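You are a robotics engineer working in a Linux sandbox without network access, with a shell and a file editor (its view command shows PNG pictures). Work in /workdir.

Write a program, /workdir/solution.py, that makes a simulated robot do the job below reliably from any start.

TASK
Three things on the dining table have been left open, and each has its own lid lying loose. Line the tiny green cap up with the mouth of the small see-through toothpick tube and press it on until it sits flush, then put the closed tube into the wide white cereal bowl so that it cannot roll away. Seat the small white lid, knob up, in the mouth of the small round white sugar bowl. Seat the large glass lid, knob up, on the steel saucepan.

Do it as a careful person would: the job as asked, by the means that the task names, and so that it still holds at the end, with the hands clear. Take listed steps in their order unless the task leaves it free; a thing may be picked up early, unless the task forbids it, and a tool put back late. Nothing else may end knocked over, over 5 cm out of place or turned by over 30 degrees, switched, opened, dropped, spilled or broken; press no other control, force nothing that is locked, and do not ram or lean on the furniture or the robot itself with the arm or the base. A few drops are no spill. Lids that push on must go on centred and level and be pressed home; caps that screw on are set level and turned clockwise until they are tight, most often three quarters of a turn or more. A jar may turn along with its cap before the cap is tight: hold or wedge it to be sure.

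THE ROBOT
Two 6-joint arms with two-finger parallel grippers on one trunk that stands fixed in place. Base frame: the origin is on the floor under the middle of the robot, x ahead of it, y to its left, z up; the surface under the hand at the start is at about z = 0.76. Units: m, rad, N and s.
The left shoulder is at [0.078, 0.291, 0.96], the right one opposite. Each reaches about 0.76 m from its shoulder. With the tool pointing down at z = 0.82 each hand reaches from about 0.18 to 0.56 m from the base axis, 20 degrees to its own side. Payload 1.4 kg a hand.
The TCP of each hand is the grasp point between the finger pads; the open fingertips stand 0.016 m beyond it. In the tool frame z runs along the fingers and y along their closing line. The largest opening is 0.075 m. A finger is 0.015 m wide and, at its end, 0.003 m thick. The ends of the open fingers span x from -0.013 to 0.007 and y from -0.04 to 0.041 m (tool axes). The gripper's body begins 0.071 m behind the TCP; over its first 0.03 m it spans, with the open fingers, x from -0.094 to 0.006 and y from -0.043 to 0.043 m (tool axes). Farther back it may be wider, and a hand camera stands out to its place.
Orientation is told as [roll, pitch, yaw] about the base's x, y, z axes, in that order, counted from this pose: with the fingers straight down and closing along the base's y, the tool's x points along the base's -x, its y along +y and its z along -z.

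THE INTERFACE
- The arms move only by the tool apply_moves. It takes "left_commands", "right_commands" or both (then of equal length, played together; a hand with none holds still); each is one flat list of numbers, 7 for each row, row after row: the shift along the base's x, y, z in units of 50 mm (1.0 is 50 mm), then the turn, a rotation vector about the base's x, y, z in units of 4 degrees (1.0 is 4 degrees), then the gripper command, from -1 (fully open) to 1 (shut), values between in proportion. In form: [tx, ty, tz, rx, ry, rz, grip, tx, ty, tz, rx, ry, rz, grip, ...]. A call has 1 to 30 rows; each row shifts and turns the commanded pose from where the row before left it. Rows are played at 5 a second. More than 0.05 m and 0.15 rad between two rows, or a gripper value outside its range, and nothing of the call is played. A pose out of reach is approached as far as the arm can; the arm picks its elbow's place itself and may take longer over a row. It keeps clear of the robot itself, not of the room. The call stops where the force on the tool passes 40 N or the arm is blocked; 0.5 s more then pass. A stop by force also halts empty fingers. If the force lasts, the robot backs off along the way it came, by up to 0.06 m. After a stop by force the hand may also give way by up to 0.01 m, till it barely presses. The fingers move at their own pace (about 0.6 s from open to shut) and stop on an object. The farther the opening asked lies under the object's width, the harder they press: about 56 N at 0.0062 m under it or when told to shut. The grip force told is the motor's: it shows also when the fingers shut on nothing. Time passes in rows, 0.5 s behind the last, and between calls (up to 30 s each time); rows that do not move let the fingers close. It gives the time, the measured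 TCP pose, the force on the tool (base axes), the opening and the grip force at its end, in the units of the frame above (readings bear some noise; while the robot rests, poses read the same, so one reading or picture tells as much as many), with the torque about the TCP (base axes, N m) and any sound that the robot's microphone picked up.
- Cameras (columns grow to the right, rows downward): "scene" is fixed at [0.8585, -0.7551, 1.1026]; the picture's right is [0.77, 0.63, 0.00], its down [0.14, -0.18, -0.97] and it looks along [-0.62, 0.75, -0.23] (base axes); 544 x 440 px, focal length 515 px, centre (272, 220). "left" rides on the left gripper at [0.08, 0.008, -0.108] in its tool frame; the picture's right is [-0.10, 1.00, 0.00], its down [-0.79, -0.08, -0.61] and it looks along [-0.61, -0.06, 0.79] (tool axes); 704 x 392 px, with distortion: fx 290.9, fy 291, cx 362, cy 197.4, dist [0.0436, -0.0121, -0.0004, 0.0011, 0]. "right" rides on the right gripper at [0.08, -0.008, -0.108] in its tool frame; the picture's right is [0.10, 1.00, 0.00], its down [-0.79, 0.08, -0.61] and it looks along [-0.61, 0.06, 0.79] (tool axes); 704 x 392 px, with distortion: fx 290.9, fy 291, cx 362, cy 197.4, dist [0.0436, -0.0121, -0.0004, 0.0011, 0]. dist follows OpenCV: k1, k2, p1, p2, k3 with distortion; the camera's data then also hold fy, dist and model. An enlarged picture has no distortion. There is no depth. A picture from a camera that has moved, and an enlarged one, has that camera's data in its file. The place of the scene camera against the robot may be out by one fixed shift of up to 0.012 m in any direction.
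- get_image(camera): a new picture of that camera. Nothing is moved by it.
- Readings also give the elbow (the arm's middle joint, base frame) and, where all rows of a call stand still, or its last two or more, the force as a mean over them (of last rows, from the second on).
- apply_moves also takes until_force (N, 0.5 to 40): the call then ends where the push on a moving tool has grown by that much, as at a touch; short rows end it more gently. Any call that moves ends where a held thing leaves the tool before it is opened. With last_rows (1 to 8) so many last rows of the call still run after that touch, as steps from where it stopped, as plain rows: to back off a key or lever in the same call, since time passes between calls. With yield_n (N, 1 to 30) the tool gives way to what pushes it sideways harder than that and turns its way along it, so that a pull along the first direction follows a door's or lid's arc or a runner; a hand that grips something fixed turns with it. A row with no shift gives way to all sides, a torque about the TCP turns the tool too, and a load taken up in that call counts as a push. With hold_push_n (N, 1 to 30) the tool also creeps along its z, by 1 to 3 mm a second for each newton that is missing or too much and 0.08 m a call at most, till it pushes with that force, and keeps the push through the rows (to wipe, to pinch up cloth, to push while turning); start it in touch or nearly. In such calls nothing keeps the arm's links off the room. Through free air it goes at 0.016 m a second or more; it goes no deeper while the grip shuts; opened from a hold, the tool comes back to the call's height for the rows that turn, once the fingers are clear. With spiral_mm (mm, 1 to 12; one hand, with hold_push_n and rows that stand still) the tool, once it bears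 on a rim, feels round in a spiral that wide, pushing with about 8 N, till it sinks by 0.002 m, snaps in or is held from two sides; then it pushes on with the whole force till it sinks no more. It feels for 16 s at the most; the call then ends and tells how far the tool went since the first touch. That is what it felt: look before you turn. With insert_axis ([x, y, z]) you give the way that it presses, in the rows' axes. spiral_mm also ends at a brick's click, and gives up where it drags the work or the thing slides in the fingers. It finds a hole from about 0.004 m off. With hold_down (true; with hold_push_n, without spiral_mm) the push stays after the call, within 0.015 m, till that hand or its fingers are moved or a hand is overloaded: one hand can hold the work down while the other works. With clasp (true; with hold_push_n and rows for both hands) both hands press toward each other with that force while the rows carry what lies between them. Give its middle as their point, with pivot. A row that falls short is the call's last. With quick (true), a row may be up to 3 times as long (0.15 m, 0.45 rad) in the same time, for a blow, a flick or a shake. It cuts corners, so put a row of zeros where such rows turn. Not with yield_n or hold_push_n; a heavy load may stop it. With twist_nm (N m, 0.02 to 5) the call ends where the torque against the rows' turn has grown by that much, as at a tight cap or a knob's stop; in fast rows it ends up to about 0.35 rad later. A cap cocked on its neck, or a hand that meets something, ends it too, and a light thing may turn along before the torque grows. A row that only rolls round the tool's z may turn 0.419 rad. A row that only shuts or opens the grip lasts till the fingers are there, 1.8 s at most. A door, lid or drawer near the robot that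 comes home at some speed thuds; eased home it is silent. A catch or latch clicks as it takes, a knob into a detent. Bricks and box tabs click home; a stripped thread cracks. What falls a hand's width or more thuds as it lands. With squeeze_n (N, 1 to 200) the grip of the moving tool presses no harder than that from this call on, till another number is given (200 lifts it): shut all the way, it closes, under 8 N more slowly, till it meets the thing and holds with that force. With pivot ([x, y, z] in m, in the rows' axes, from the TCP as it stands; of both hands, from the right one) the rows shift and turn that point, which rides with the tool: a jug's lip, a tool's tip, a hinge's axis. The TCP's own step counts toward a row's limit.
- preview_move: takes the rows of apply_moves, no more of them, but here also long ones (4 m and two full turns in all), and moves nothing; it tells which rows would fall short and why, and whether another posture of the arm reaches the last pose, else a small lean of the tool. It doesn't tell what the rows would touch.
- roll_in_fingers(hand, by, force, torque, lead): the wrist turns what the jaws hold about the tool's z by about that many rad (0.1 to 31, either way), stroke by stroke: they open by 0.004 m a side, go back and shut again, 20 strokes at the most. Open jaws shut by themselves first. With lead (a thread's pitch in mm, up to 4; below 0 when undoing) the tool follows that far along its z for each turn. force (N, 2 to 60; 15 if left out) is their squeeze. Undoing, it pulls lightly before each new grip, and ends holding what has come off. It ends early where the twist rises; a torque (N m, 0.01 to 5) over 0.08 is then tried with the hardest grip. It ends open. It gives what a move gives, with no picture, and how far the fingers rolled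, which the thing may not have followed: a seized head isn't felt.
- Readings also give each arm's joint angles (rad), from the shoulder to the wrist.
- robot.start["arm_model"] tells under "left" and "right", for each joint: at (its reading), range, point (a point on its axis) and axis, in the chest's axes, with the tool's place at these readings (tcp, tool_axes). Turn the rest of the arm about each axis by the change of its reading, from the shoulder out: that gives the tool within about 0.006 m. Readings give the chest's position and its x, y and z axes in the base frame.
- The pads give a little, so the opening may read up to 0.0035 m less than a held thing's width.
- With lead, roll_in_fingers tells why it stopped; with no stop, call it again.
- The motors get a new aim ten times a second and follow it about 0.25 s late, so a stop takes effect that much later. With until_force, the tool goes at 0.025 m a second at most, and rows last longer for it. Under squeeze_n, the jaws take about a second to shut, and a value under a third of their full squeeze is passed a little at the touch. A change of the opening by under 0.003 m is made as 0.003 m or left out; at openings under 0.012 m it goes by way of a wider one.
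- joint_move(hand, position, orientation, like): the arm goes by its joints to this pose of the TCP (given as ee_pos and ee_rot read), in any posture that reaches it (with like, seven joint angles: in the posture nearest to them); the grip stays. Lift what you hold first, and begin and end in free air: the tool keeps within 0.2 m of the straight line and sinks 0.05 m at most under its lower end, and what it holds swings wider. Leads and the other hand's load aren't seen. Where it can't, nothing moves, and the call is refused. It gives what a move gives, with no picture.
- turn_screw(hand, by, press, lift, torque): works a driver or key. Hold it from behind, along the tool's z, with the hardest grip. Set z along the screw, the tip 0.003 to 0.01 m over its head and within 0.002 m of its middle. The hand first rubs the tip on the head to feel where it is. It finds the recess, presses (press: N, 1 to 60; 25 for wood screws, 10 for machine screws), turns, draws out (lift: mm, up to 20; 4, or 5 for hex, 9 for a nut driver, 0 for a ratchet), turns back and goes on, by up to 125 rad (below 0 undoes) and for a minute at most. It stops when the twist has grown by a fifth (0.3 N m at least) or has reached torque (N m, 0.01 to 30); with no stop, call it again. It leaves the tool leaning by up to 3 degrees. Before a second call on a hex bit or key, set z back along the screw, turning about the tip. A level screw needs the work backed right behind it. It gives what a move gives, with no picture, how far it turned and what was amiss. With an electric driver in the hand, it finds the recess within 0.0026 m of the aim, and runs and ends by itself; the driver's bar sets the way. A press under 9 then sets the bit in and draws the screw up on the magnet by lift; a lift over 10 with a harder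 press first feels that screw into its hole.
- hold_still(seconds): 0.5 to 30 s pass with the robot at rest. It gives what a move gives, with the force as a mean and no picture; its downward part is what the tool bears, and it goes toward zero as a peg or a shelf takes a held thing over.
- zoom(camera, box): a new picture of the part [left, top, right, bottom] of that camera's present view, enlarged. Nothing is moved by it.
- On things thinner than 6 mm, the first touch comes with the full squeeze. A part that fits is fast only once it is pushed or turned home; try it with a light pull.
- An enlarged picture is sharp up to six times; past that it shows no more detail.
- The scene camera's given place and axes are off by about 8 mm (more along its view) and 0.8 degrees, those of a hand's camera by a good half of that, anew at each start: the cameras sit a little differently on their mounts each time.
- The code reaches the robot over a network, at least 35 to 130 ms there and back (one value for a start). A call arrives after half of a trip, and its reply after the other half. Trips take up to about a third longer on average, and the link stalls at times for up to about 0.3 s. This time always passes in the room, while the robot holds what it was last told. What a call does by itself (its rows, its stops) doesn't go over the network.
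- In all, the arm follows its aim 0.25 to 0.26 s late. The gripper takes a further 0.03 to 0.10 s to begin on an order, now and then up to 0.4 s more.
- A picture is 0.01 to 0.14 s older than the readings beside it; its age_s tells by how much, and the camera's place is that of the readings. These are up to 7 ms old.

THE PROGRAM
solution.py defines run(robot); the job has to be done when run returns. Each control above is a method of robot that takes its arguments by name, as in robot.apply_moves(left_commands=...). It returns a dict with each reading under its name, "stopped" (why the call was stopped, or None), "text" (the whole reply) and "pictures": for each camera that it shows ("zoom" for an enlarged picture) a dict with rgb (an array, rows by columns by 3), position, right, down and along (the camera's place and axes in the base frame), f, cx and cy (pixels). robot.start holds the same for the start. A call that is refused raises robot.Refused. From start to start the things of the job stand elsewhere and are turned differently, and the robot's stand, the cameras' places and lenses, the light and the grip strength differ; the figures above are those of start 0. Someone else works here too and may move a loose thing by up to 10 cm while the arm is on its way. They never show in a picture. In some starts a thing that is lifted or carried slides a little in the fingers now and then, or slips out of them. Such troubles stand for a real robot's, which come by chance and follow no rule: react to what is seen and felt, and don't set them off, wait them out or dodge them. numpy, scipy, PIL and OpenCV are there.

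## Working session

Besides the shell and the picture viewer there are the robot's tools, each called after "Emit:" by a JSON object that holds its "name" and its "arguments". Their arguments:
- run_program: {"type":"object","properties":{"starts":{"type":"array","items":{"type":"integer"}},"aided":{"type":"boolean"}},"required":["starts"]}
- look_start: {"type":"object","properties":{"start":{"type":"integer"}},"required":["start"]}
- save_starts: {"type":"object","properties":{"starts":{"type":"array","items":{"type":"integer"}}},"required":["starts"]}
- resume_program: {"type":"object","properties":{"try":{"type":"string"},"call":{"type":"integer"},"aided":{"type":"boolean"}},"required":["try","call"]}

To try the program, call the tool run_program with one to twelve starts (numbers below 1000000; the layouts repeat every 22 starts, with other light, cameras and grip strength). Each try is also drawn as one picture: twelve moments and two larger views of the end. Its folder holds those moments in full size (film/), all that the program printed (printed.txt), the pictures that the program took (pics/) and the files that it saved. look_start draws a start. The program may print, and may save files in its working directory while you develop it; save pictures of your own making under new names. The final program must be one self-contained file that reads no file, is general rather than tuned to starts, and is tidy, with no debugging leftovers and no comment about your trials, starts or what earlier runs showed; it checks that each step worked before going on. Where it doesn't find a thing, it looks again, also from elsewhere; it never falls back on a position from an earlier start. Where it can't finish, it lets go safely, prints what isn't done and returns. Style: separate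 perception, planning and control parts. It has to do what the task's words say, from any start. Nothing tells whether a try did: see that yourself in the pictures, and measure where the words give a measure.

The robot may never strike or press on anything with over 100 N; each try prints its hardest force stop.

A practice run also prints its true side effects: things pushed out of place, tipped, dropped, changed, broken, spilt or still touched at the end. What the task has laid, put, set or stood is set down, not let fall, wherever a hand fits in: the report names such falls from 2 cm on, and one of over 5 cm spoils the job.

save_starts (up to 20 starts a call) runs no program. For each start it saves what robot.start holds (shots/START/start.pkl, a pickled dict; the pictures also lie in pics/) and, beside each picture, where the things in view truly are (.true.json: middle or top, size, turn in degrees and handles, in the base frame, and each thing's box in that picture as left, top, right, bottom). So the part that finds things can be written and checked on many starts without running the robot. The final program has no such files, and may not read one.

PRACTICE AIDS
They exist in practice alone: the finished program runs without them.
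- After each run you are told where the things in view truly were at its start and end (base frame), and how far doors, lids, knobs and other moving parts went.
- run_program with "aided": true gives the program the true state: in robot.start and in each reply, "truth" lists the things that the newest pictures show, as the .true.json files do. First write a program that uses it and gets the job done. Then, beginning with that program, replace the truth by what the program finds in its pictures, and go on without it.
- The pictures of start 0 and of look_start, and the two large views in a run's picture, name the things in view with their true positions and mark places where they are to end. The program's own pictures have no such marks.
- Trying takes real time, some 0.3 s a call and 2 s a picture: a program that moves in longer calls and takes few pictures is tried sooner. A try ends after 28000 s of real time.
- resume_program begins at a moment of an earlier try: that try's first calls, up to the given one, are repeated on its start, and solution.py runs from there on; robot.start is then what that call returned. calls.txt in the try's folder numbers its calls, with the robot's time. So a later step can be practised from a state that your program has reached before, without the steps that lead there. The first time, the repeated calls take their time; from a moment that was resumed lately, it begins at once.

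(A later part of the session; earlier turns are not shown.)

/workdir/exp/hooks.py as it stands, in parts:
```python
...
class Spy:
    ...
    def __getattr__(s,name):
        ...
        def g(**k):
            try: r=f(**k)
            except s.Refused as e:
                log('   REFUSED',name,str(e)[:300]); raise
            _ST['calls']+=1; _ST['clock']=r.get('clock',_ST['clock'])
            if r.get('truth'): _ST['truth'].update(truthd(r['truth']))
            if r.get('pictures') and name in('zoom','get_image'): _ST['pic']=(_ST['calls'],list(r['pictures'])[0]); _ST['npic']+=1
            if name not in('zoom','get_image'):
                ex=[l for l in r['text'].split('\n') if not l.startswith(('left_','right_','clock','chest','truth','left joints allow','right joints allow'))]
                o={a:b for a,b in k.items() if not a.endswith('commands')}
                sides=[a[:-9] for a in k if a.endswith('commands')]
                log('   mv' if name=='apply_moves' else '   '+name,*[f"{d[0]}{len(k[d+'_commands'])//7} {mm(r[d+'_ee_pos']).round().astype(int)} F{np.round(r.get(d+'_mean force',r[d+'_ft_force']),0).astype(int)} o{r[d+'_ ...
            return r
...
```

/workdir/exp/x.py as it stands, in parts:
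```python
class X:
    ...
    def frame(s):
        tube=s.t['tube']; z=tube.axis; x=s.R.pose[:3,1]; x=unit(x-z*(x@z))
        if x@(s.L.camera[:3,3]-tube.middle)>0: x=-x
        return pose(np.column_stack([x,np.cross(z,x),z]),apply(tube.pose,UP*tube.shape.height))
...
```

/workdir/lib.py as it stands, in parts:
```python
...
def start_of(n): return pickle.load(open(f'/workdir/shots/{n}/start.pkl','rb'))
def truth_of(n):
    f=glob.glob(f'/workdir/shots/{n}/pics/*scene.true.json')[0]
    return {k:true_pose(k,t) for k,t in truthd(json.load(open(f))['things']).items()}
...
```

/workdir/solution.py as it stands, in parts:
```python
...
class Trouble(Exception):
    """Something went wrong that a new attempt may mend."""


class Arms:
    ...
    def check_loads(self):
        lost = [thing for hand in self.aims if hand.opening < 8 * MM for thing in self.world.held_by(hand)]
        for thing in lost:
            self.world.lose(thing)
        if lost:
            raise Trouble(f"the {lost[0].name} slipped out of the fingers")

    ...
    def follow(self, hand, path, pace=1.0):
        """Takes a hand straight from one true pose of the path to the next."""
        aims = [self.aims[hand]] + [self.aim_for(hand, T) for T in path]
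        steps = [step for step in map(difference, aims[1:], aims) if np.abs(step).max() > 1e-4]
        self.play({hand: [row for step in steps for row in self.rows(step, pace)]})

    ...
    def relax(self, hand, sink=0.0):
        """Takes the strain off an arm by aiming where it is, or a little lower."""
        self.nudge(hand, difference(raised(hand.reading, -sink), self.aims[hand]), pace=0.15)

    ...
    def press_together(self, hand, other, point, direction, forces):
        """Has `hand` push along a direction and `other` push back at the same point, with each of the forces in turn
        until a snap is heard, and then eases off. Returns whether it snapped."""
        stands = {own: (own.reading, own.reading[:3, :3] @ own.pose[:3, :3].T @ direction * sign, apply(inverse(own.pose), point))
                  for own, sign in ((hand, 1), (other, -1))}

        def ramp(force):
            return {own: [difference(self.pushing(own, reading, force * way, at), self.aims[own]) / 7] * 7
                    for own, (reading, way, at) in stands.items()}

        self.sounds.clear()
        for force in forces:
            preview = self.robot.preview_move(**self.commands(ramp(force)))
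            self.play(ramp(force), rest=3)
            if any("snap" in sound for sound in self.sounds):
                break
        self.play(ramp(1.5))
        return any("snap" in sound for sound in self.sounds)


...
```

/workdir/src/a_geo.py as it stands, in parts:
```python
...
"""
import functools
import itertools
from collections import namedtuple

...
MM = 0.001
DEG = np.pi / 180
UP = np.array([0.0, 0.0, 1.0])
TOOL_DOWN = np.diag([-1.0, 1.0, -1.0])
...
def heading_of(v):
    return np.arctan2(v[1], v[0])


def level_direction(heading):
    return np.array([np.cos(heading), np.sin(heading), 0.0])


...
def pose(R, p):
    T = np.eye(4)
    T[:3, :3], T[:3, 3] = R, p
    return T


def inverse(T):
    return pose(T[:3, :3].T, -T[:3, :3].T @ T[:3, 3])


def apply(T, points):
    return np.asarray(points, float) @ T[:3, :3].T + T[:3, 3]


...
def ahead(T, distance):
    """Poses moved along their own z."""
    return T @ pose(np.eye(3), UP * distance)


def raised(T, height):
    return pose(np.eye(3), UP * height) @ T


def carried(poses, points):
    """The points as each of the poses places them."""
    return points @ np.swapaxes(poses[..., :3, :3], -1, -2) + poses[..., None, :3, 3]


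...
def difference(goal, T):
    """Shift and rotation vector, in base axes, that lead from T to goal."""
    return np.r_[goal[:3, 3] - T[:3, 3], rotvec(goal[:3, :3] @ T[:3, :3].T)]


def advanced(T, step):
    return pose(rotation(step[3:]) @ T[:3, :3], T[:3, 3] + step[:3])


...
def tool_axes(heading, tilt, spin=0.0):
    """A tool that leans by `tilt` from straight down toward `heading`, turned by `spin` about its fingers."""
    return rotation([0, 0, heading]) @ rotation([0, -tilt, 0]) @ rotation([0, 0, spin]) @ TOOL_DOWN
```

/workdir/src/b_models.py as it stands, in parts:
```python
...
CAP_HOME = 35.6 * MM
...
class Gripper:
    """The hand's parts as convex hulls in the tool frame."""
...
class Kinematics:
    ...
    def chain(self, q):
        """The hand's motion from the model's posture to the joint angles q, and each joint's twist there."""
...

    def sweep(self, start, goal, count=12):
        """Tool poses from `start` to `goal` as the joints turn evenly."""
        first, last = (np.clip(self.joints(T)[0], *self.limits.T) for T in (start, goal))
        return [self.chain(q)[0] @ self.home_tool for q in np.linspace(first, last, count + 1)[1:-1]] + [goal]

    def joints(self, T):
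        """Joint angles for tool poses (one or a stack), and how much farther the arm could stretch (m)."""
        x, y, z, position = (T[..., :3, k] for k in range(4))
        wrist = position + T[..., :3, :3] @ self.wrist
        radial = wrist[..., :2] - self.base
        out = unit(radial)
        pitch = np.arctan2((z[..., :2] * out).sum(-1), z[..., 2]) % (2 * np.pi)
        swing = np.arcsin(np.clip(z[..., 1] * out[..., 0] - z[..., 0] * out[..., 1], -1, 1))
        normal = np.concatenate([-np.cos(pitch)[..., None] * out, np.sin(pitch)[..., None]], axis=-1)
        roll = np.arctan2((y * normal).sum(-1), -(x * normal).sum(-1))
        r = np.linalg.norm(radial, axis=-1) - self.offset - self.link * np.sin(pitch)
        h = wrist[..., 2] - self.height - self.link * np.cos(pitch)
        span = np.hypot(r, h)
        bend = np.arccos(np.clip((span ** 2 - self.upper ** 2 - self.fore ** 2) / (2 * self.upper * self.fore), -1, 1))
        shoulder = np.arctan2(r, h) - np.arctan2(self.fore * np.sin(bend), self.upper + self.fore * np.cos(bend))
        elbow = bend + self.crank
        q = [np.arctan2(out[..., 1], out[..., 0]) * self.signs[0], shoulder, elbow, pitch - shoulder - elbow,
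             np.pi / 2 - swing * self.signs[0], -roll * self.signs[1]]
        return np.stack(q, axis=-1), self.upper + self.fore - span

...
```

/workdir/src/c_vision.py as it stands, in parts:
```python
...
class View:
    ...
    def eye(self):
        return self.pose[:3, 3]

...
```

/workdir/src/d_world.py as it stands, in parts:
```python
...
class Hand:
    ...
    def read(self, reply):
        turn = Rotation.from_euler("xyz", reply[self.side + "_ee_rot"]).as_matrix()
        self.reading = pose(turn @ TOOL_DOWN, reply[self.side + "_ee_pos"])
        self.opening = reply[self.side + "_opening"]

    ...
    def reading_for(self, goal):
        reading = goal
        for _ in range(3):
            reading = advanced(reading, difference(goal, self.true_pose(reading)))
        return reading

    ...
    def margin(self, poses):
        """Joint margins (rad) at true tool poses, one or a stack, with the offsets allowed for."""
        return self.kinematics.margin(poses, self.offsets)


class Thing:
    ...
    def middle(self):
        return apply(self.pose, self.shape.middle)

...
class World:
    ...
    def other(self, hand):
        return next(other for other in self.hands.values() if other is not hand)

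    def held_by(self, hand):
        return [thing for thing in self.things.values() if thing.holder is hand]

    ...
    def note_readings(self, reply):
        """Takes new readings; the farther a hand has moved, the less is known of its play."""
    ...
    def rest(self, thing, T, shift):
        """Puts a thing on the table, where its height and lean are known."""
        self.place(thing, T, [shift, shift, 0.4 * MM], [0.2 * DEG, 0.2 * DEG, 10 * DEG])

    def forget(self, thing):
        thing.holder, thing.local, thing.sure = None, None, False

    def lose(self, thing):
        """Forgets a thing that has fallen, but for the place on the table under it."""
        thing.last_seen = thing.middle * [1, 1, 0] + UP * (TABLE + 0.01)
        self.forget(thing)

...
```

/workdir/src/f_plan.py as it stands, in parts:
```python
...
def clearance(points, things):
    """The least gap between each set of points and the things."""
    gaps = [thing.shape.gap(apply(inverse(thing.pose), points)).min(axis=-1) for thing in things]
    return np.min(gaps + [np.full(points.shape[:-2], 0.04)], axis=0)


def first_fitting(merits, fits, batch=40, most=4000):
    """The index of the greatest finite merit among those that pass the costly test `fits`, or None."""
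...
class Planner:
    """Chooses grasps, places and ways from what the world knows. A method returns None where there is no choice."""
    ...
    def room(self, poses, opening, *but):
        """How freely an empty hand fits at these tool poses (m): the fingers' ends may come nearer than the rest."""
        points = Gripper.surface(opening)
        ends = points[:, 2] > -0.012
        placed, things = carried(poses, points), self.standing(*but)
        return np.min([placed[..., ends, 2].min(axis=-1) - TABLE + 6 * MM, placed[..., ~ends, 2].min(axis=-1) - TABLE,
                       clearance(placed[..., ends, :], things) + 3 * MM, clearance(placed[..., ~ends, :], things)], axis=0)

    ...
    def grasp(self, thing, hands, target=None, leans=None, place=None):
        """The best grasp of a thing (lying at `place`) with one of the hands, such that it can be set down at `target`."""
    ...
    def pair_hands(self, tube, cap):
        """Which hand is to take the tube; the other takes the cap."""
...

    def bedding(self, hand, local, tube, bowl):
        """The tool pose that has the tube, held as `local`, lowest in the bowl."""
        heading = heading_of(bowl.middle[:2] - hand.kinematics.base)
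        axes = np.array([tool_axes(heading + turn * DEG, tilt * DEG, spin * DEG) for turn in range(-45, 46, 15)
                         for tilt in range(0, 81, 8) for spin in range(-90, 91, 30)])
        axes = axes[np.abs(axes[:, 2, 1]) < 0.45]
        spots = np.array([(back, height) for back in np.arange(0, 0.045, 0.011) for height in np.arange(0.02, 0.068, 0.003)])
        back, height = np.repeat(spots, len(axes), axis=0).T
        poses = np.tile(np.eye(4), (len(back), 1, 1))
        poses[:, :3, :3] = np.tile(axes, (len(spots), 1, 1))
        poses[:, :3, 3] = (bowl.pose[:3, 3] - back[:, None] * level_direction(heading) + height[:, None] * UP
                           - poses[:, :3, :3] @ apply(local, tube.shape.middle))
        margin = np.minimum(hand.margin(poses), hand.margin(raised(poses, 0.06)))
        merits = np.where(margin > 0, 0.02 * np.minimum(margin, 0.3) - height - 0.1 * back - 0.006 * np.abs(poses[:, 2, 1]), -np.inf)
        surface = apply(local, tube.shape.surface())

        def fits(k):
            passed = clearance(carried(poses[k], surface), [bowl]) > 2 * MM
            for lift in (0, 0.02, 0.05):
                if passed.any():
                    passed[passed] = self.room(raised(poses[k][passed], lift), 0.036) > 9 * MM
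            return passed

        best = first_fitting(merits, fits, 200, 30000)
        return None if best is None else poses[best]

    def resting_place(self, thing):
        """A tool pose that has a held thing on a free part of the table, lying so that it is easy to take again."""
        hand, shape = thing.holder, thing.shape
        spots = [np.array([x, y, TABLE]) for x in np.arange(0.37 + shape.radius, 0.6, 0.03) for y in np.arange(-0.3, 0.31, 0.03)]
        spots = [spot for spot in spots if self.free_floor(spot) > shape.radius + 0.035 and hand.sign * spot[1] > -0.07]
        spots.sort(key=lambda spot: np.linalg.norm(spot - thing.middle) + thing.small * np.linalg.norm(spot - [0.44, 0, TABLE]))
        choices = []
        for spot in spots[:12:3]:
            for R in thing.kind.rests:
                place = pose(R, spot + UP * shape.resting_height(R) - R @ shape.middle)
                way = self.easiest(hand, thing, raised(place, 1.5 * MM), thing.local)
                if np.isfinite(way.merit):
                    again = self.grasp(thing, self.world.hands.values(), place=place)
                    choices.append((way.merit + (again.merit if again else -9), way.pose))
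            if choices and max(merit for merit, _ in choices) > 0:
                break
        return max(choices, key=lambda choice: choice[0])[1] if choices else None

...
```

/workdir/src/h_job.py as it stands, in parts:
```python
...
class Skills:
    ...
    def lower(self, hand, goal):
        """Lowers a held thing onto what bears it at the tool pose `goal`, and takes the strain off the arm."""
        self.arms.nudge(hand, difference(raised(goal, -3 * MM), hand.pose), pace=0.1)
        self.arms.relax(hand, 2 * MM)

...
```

View /workdir/v/a.png

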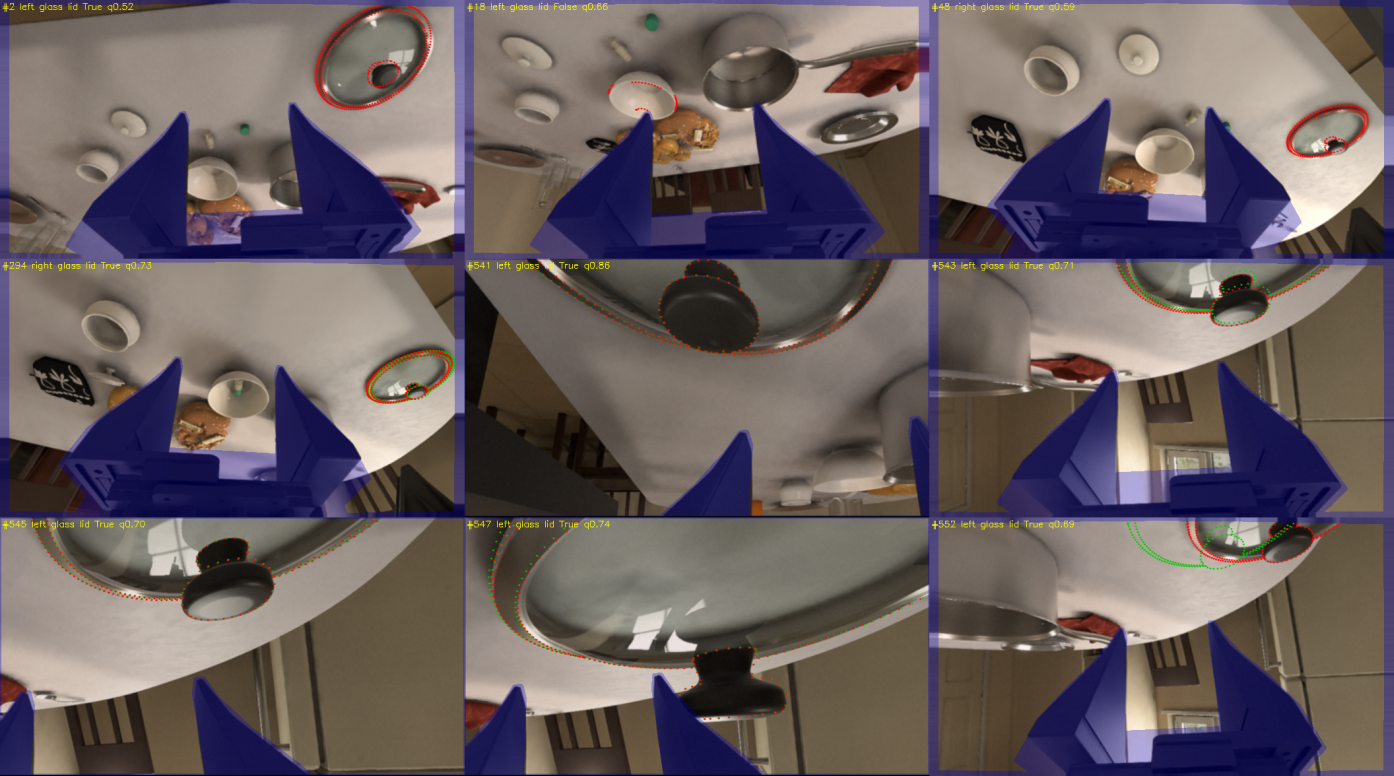

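```bash
cd /workdir; cat > ed.py <<'E'
def sub(f,a,b,n=1):
    f='/workdir/src/'+[x for x in __import__('os').listdir('/workdir/src') if x.startswith(f+'_')][0]
    s=open(f).read(); assert s.count(a)>=1,(f,a[:80]); assert n!=1 or s.count(a)==1,('many',f,a[:80]); open(f,'w').write(s.replace(a,b))
def span(f,a,z,b):
    """replace from a up to (not including) z"""
    f='/workdir/src/'+[x for x in __import__('os').listdir('/workdir/src') if x.startswith(f+'_')][0]
    s=open(f).read(); assert s.count(a)==1,(f,a,s.count(a)); i=s.index(a); j=s.index(z,i+1) if z else len(s); open(f,'w').write(s[:i]+b+s[j:])
E
cat > src/g_control.py <<'E'
# ---------------------------------------------------------------------------------------------------------------------
# Control
# ---------------------------------------------------------------------------------------------------------------------

class Trouble(Exception):
    """Something went wrong that a new attempt may mend."""


class Arms:
    """Moves the hands to true poses, and passes the readings on to the world. A hand's aim is the pose that its motors
    are told; the joints are springs with friction that draw the hand toward it."""

    ROW_UNITS = np.repeat([0.05, 4 * DEG], 3)
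    STIFFNESS = np.array([80.0, 80, 80, 10, 10, 10])
    LAG = np.array([2.5, 9.5, 7, 4.5, 3.5, 3.5]) / 1000

    def __init__(self, robot, world):
        self.robot, self.world = robot, world
        self.aims = {hand: hand.reading for hand in world.hands.values()}
        self.grips = dict.fromkeys(self.aims, -1.0)
        self.snapped = False

    def take_charge(self):
        """Tells each arm to stay where it is, so that its aim is known exactly."""
        for hand, aim in self.aims.items():
            angles = Rotation.from_matrix(aim[:3, :3] @ TOOL_DOWN.T).as_euler("xyz")
            with contextlib.suppress(self.robot.Refused):
                self.note(self.robot.joint_move(hand=hand.side, position=aim[:3, 3].tolist(), orientation=angles.tolist()))

    def rows(self, hand, aims, pace):
        """The aim after each row on the way through these aims, kept within the arm's reach."""
        rows = [self.aims[hand]]
        for aim in aims:
            start, step = rows[-1], difference(aim, rows[-1])
            count = int(np.ceil(max(np.linalg.norm(step[:3]) / 0.04, np.linalg.norm(step[3:]) / 0.12) / pace - 0.01))
            rows += [hand.kinematics.within_reach(advanced(start, step * (k + 1) / count)) for k in range(count)]
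        return rows[1:]

    def commands(self, tables):
        return {hand.side + "_commands": [float(value) for step in map(difference, rows, [self.aims[hand]] + rows)
                                          for value in (*step / self.ROW_UNITS, self.grips[hand])]
                for hand, rows in tables.items()}

    def play(self, tables, rest=2, **options):
        """Plays the hands' rows together and lets them come to rest."""
        count = max(map(len, tables.values())) + rest
        tables = {hand: rows + (rows[-1:] or [self.aims[hand]]) * (count - len(rows)) for hand, rows in tables.items()}
        for first in range(0, count, 30):
            part = {hand: rows[first:first + 30] for hand, rows in tables.items()}
            try:
                reply = self.robot.apply_moves(**self.commands(part), **options)
            except self.robot.Refused as refusal:
                raise Trouble(str(refusal)) from refusal
            self.note(reply)
            for hand, rows in part.items():
                fell_short = reply["stopped"] or f"{hand.side} hand out of reach" in reply["text"]
                self.aims[hand] = hand.reading if fell_short else rows[-1]
            if reply["stopped"]:
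                self.note(self.robot.hold_still(seconds=1.0))
            self.check_loads()
            if reply["stopped"]:
                raise Trouble(reply["stopped"])

    def note(self, reply):
        self.world.note_readings(reply)
        for sound in re.findall(r"snap|pop", " ".join(re.findall(r"^heard.*", reply["text"], re.MULTILINE))):
            self.snapped = sound == "snap"

    def check_loads(self):
        lost = [thing for hand in self.aims if hand.opening < 8 * MM for thing in self.world.held_by(hand)]
        for thing in lost:
            self.world.lose(thing)
        if lost:
            raise Trouble(f"the {lost[0].name} slipped out of the fingers")

    def strain_for(self, hand, q, force, point):
        """How far the joints' aims must lie off their angles q to push with a force at a point of the tool frame."""
        twists = hand.kinematics.chain(q)[1]
        return twists.T @ np.r_[force, np.cross(apply(hand.kinematics.tool(q), point), force)] / self.STIFFNESS

    def steer(self, hand, path, keep):
        """Aims that take a hand through true poses, allowing for its load and for the lag of each joint. With `keep`,
        a joint keeps whatever greater strain it has built up."""
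        def sag(q):
            return sum(self.strain_for(hand, q, UP * thing.kind.weight, apply(thing.local, thing.shape.middle))
                       for thing in self.world.held_by(hand))

        kinematics, aims = hand.kinematics, []
        q = kinematics.joints(hand.reading)[0]
        strain = kinematics.joints(self.aims[hand])[0] - q - sag(q)
        if not keep:
            strain = np.clip(strain, -self.LAG, self.LAG)
        for T in path:
            before, q = q, kinematics.joints(hand.reading_for(T))[0]
            way = np.sign(q - before) * (np.abs(q - before) > 0.0012)
            strain = strain + way * np.clip(self.LAG - way * strain, 0, 2 * self.LAG)
            aims.append(kinematics.tool(q + sag(q) + strain))
        return aims

    def follow(self, hand, path, pace=1.0):
        """Takes a hand straight from one true pose of the path to the next."""
        self.play({hand: self.rows(hand, self.steer(hand, path, False), pace)})

    def creep(self, hand, path, pace=0.25):
        """Like follow, for short ways: what the hand still lacks is added to its strain."""
        self.play({hand: self.rows(hand, self.steer(hand, path, True), pace)}, rest=1)

    def settle(self, hand, goal, tolerance=MM, tries=4):
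        """Creeps until a hand is at a true pose."""
        for _ in range(tries):
            error = difference(goal, hand.pose)
            if np.linalg.norm(error[:3]) < tolerance and np.linalg.norm(error[3:]) < tolerance / 0.05:
                break
            self.creep(hand, [goal])

    def relax(self, hand, sink=0.0):
        """Takes the strain off an arm by aiming where it is, or a little lower."""
        self.play({hand: self.rows(hand, [raised(hand.reading, -sink)], 0.15)}, rest=1)

    def open(self, hand, opening=Gripper.WIDEST):
        grip = 1 - 2 * opening / Gripper.WIDEST
        if grip != self.grips[hand]:
            self.grips[hand] = grip
            self.play({hand: []}, rest=3)

    def shut(self, hand, squeeze):
        self.grips[hand] = 1.0
        self.play({hand: []}, rest=3, squeeze_n=squeeze)

    def press_together(self, hand, other, point, direction, forces):
        """Has `hand` push along a direction and `other` push back at the same point, with each of the forces in turn
        until a snap is heard, and then eases off."""
        stands = {own: (own.kinematics.joints(own.reading)[0], own.reading[:3, :3] @ own.pose[:3, :3].T @ direction * sign,
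                        apply(inverse(own.pose), point)) for own, sign in ((hand, 1), (other, -1))}

        def ramp(force):
            ends = {own: own.kinematics.tool(q + self.strain_for(own, q, force * way, at)) for own, (q, way, at) in stands.items()}
            return {own: [own.kinematics.within_reach(advanced(self.aims[own], difference(end, self.aims[own]) * k / 7))
                          for k in range(1, 8)] for own, end in ends.items()}

        for force in forces:
            if self.snapped or "near the other arm" in self.robot.preview_move(**self.commands(ramp(force)))["text"]:
                break
            self.play(ramp(force), rest=3)
        self.play(ramp(1.5))


E
python3 - <<'E'
exec(open('/workdir/ed.py').read())
sub('a','import functools\nimport itertools\n','import contextlib\nimport functools\nimport itertools\nimport re\n')
span('b','    def sweep(self','    def joints(self','''    def tool(self, q):
        return self.chain(q)[0] @ self.home_tool

    def within_reach(self, T):
        """The tool pose T or, where the arm can't get there, the one at which its joints come to their ends."""
        q = self.joints(T)[0]
        kept = np.clip(q, self.limits[:, 0] + 0.025, self.limits[:, 1] - 0.025)
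        kept[2] = max(kept[2], self.crank + 0.1)
        return T if np.array_equal(kept, q) else self.tool(kept)

    def sweep(self, start, goal, count=12):
        """Tool poses from `start` to `goal` as the joints turn evenly."""
        first, last = (np.clip(self.joints(T)[0], *self.limits.T) for T in (start, goal))
        return [self.tool(q) for q in np.linspace(first, last, count + 1)[1:-1]] + [goal]

''')
E
cat > t20.py <<'E'
exec(open('/workdir/lib.py').read())
st=start_of(17); W=World(st); rng=np.random.default_rng(0)
for h in W.hands.values():
    k=h.kinematics; e=[]
    for _ in range(200):
        q=np.array([0,0.6,1.5,0.3,1.57,0])+rng.uniform(-1,1,6)*[0.8,0.5,0.8,1,0.9,1.5]; e.append(np.abs(k.joints(k.tool(q))[0]-q))
    print(np.max(e,0)*1000, k.crank)
    T=h.reading; print(difference(k.tool(k.joints(T)[0]),T)*1000)
h=W.hands['left']
for x,y,z,hd,t in [(0.40, 0.20, 1.04, -15, 25), (0.33, 0.17, 1.04, -30, 0), (0.42, 0.33, 1.04, 5, 20), (0.47, 0.11, 1.0, -35, 20),(0.30, 0.33, 1.04, 10, -10), (0.52, 0.26, 1.02, -10, 30), (0.36, 0.06, 1.0, -10, 10),(.34,.33,1.02,0,15),(.29,.3,1.0,0,0),(.29,.3,0.98,0,-5),(.3,.12,1.0,-20,3)]:
    T=pose(tool_axes(hd*DEG,t*DEG),[x,y,z]); print((x,y,z,hd,t),round(h.margin(T),2))
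E
python3 t20.py
```

```text
[0.1308 0.6273 0.8876 0.4317 0.1377 0.1886] 0.23972178728988536
[-0.0096  0.0262  0.0552 -0.1247 -0.1185  0.088 ]
[0.3006 0.3445 0.7626 0.8361 0.2855 0.3404] 0.24065246534767426
[ 0.0481 -0.0846 -0.0491 -0.0883 -0.0847  0.0378]
(0.4, 0.2, 1.04, -15, 25) 0.35
(0.33, 0.17, 1.04, -30, 0) -0.15
(0.42, 0.33, 1.04, 5, 20) 0.22
(0.47, 0.11, 1.0, -35, 20) 0.22
(0.3, 0.33, 1.04, 10, -10) -0.26
(0.52, 0.26, 1.02, -10, 30) 0.44
(0.36, 0.06, 1.0, -10, 10) 0.09
(0.34, 0.33, 1.02, 0, 15) 0.23
(0.29, 0.3, 1.0, 0, 0) 0.06
(0.29, 0.3, 0.98, 0, -5) 0.07
(0.3, 0.12, 1.0, -20, 3) 0.08
```

```bash
cd /workdir; python3 - <<'E'
exec(open('/workdir/ed.py').read())
span('f','    def bedding(self','    def resting_place','''    def bedding(self, hand, local, tube, bowl):
        """The tool pose that has the tube, held as `local`, lowest in the bowl."""
        heading = heading_of(bowl.middle[:2] - hand.kinematics.base)
        axes = np.array([tool_axes(heading + turn * DEG, tilt * DEG, spin * DEG) for turn in range(-30, 31, 15)
                         for tilt in range(0, 86, 5) for spin in range(-90, 91, 15)])
        axes = axes[np.abs(axes[:, 2, 1]) < 0.45]
        spots = np.array([(back, height) for back in np.arange(-0.008, 0.045, 0.008) for height in np.arange(0.021, 0.066, 0.003)])
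        back, height = np.repeat(spots, len(axes), axis=0).T
        poses = np.tile(np.eye(4), (len(back), 1, 1))
        poses[:, :3, :3] = np.tile(axes, (len(spots), 1, 1))
        poses[:, :3, 3] = (bowl.pose[:3, 3] - back[:, None] * level_direction(heading) + height[:, None] * UP
                           - poses[:, :3, :3] @ apply(local, tube.shape.middle))
        margin = np.minimum(hand.margin(poses), hand.margin(raised(poses, 0.07)))
        merits = 0.02 * np.minimum(margin, 0.3) - height - 0.05 * np.abs(back) - 0.008 * np.abs(poses[:, 2, 1])
        merits[margin < 0] = -np.inf
        surface = apply(local, tube.shape.surface())

        def fits(k):
            passed = clearance(carried(poses[k], surface), [bowl]) > 1.5 * MM
            for lift in (0, 0.02, 0.05):
                if passed.any():
                    passed[passed] = self.room(raised(poses[k][passed], lift), 0.036) > 7 * MM
            return passed

        best = first_fitting(merits, fits, 200, 60000)
        return None if best is None else poses[best]

''')
E
cat > t21.py <<'E'
exec(open('/workdir/lib.py').read())
def mm(v): return np.round(np.asarray(v)*1000).astype(int)
for n in map(int,sys.argv[1:]):
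    st=start_of(n); tr=truth_of(n); W=World(st); P=Planner(W); t=W.things; t0=time.time()
    for k,T in tr.items(): W.rest(t[k],T,0.001)
    h=P.pair_hands(t['tube'],t['cap']); gt=P.grasp(t['tube'],[h]); gc=P.grasp(t['cap'],[W.other(h)]); W.forget(t['tube']); W.forget(t['cap']); out=[]
    B=t['cereal bowl']
    for hh,loc in((h,gt.local),(gc.hand,ahead(gc.local,-CAP_HOME)),(h,ahead(gc.local,-CAP_HOME))):
        b=P.bedding(hh,loc,t['closed tube'],B); r=np.linalg.norm(B.middle[:2]-hh.kinematics.base)
        out.append(f"| {hh.side[0]} r{r:.3f} lean{np.degrees(np.arctan2(-loc[0,2],-loc[2,2])):.0f} "+('--' if b is None else f"h{mm(apply(b@loc,t['closed tube'].shape.middle)-B.pose[:3,3])[2]} t{np.degrees(np.arccos(-b[2,2])):.0f} gap{mm(clearance(apply(b@loc,t['closed tube'].shape.surface()),[B]))}"))
    print(n,mm(B.middle[:2]),*out,f'{time.time()-t0:.0f}s',flush=True)
E
(python3 t21.py $(seq 0 10) > /tmp/a &  python3 t21.py $(seq 11 21) > /tmp/b; wait; cat /tmp/a /tmp/b)
```

```text
0 [530 -10] | r r0.552 lean120 h24 t30 gap4 | l r0.563 lean20 h24 t25 gap2 | r r0.552 lean20 h21 t20 gap2 1s
1 [750 -31] | r r0.741 lean130 -- | l r0.765 lean40 h51 t70 gap15 | r r0.741 lean40 h42 t65 gap6 2s
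2 [580  40] | r r0.621 lean120 h24 t35 gap2 | l r0.582 lean20 h24 t25 gap2 | r r0.621 lean20 h39 t50 gap3 1s
3 [680 -10] | r r0.684 lean130 h48 t50 gap23 | l r0.693 lean20 h39 t55 gap4 | r r0.684 lean20 h39 t55 gap4 2s
4 [630 -10] | r r0.639 lean120 h36 t40 gap13 | l r0.649 lean20 h39 t45 gap3 | r r0.639 lean20 h39 t50 gap3 1s
5 [648 -99] | r r0.621 lean120 h24 t35 gap2 | l r0.711 lean20 h39 t60 gap4 | r r0.621 lean20 h39 t50 gap3 1s
6 [580  40] | r r0.621 lean120 h24 t35 gap2 | l r0.581 lean20 h24 t25 gap2 | r r0.621 lean20 h39 t50 gap3 1s
7 [630  40] | r r0.664 lean120 h42 t45 gap17 | l r0.626 lean20 h39 t45 gap3 | r r0.664 lean20 h39 t50 gap3 1s
8 [ 638 -113] | r r0.607 lean120 h24 t30 gap4 | l r0.710 lean20 h39 t60 gap4 | r r0.607 lean20 h39 t45 gap3 1s
9 [655 -83] | r r0.633 lean120 h24 t35 gap2 | l r0.708 lean20 h39 t60 gap4 | r r0.633 lean20 h39 t55 gap4 1s
10 [611 101] | r r0.682 lean120 h48 t50 gap21 | l r0.586 lean20 h24 t25 gap2 | r r0.682 lean20 h39 t55 gap4 1s
11 [699 -14] | r r0.700 lean130 h54 t55 gap27 | l r0.712 lean20 h39 t60 gap4 | r r0.700 lean20 h39 t55 gap4 2s
12 [596 -91] | r r0.575 lean110 h24 t25 gap2 | l r0.663 lean20 h39 t55 gap4 | r r0.575 lean20 h24 t25 gap2 1s
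13 [ 530 -110] | r r0.507 lean110 h24 t15 gap2 | l r0.624 lean20 h39 t55 gap4 | r r0.507 lean20 h21 t20 gap2 1s
14 [604  74] | r r0.660 lean120 h42 t45 gap17 | l r0.589 lean20 h24 t25 gap2 | r r0.660 lean20 h39 t50 gap3 1s
15 [ 602 -116] | r r0.572 lean110 h24 t25 gap2 | l r0.683 lean20 h39 t55 gap4 | r r0.572 lean20 h24 t25 gap2 1s
16 [630  90] | r r0.691 lean130 h51 t50 gap25 | l r0.607 lean20 h39 t50 gap3 | r r0.691 lean20 h39 t55 gap4 2s
17 [580 -10] | r r0.596 lean120 h24 t30 gap4 | l r0.605 lean20 h39 t45 gap3 | r r0.596 lean20 h39 t45 gap3 1s
18 [680 -10] | r r0.684 lean130 h48 t50 gap23 | l r0.693 lean20 h39 t55 gap4 | r r0.684 lean20 h39 t55 gap4 2s
19 [680 -60] | r r0.665 lean120 h54 t50 gap25 | l r0.717 lean30 h39 t60 gap3 | r r0.665 lean30 h39 t60 gap3 2s
20 [640  63] | r r0.684 lean120 h48 t50 gap21 | l r0.627 lean20 h39 t40 gap3 | r r0.684 lean20 h39 t55 gap4 2s
21 [661  31] | r r0.686 lean120 h48 t50 gap21 | l r0.659 lean20 h39 t55 gap4 | r r0.686 lean20 h39 t55 gap4 2s
```

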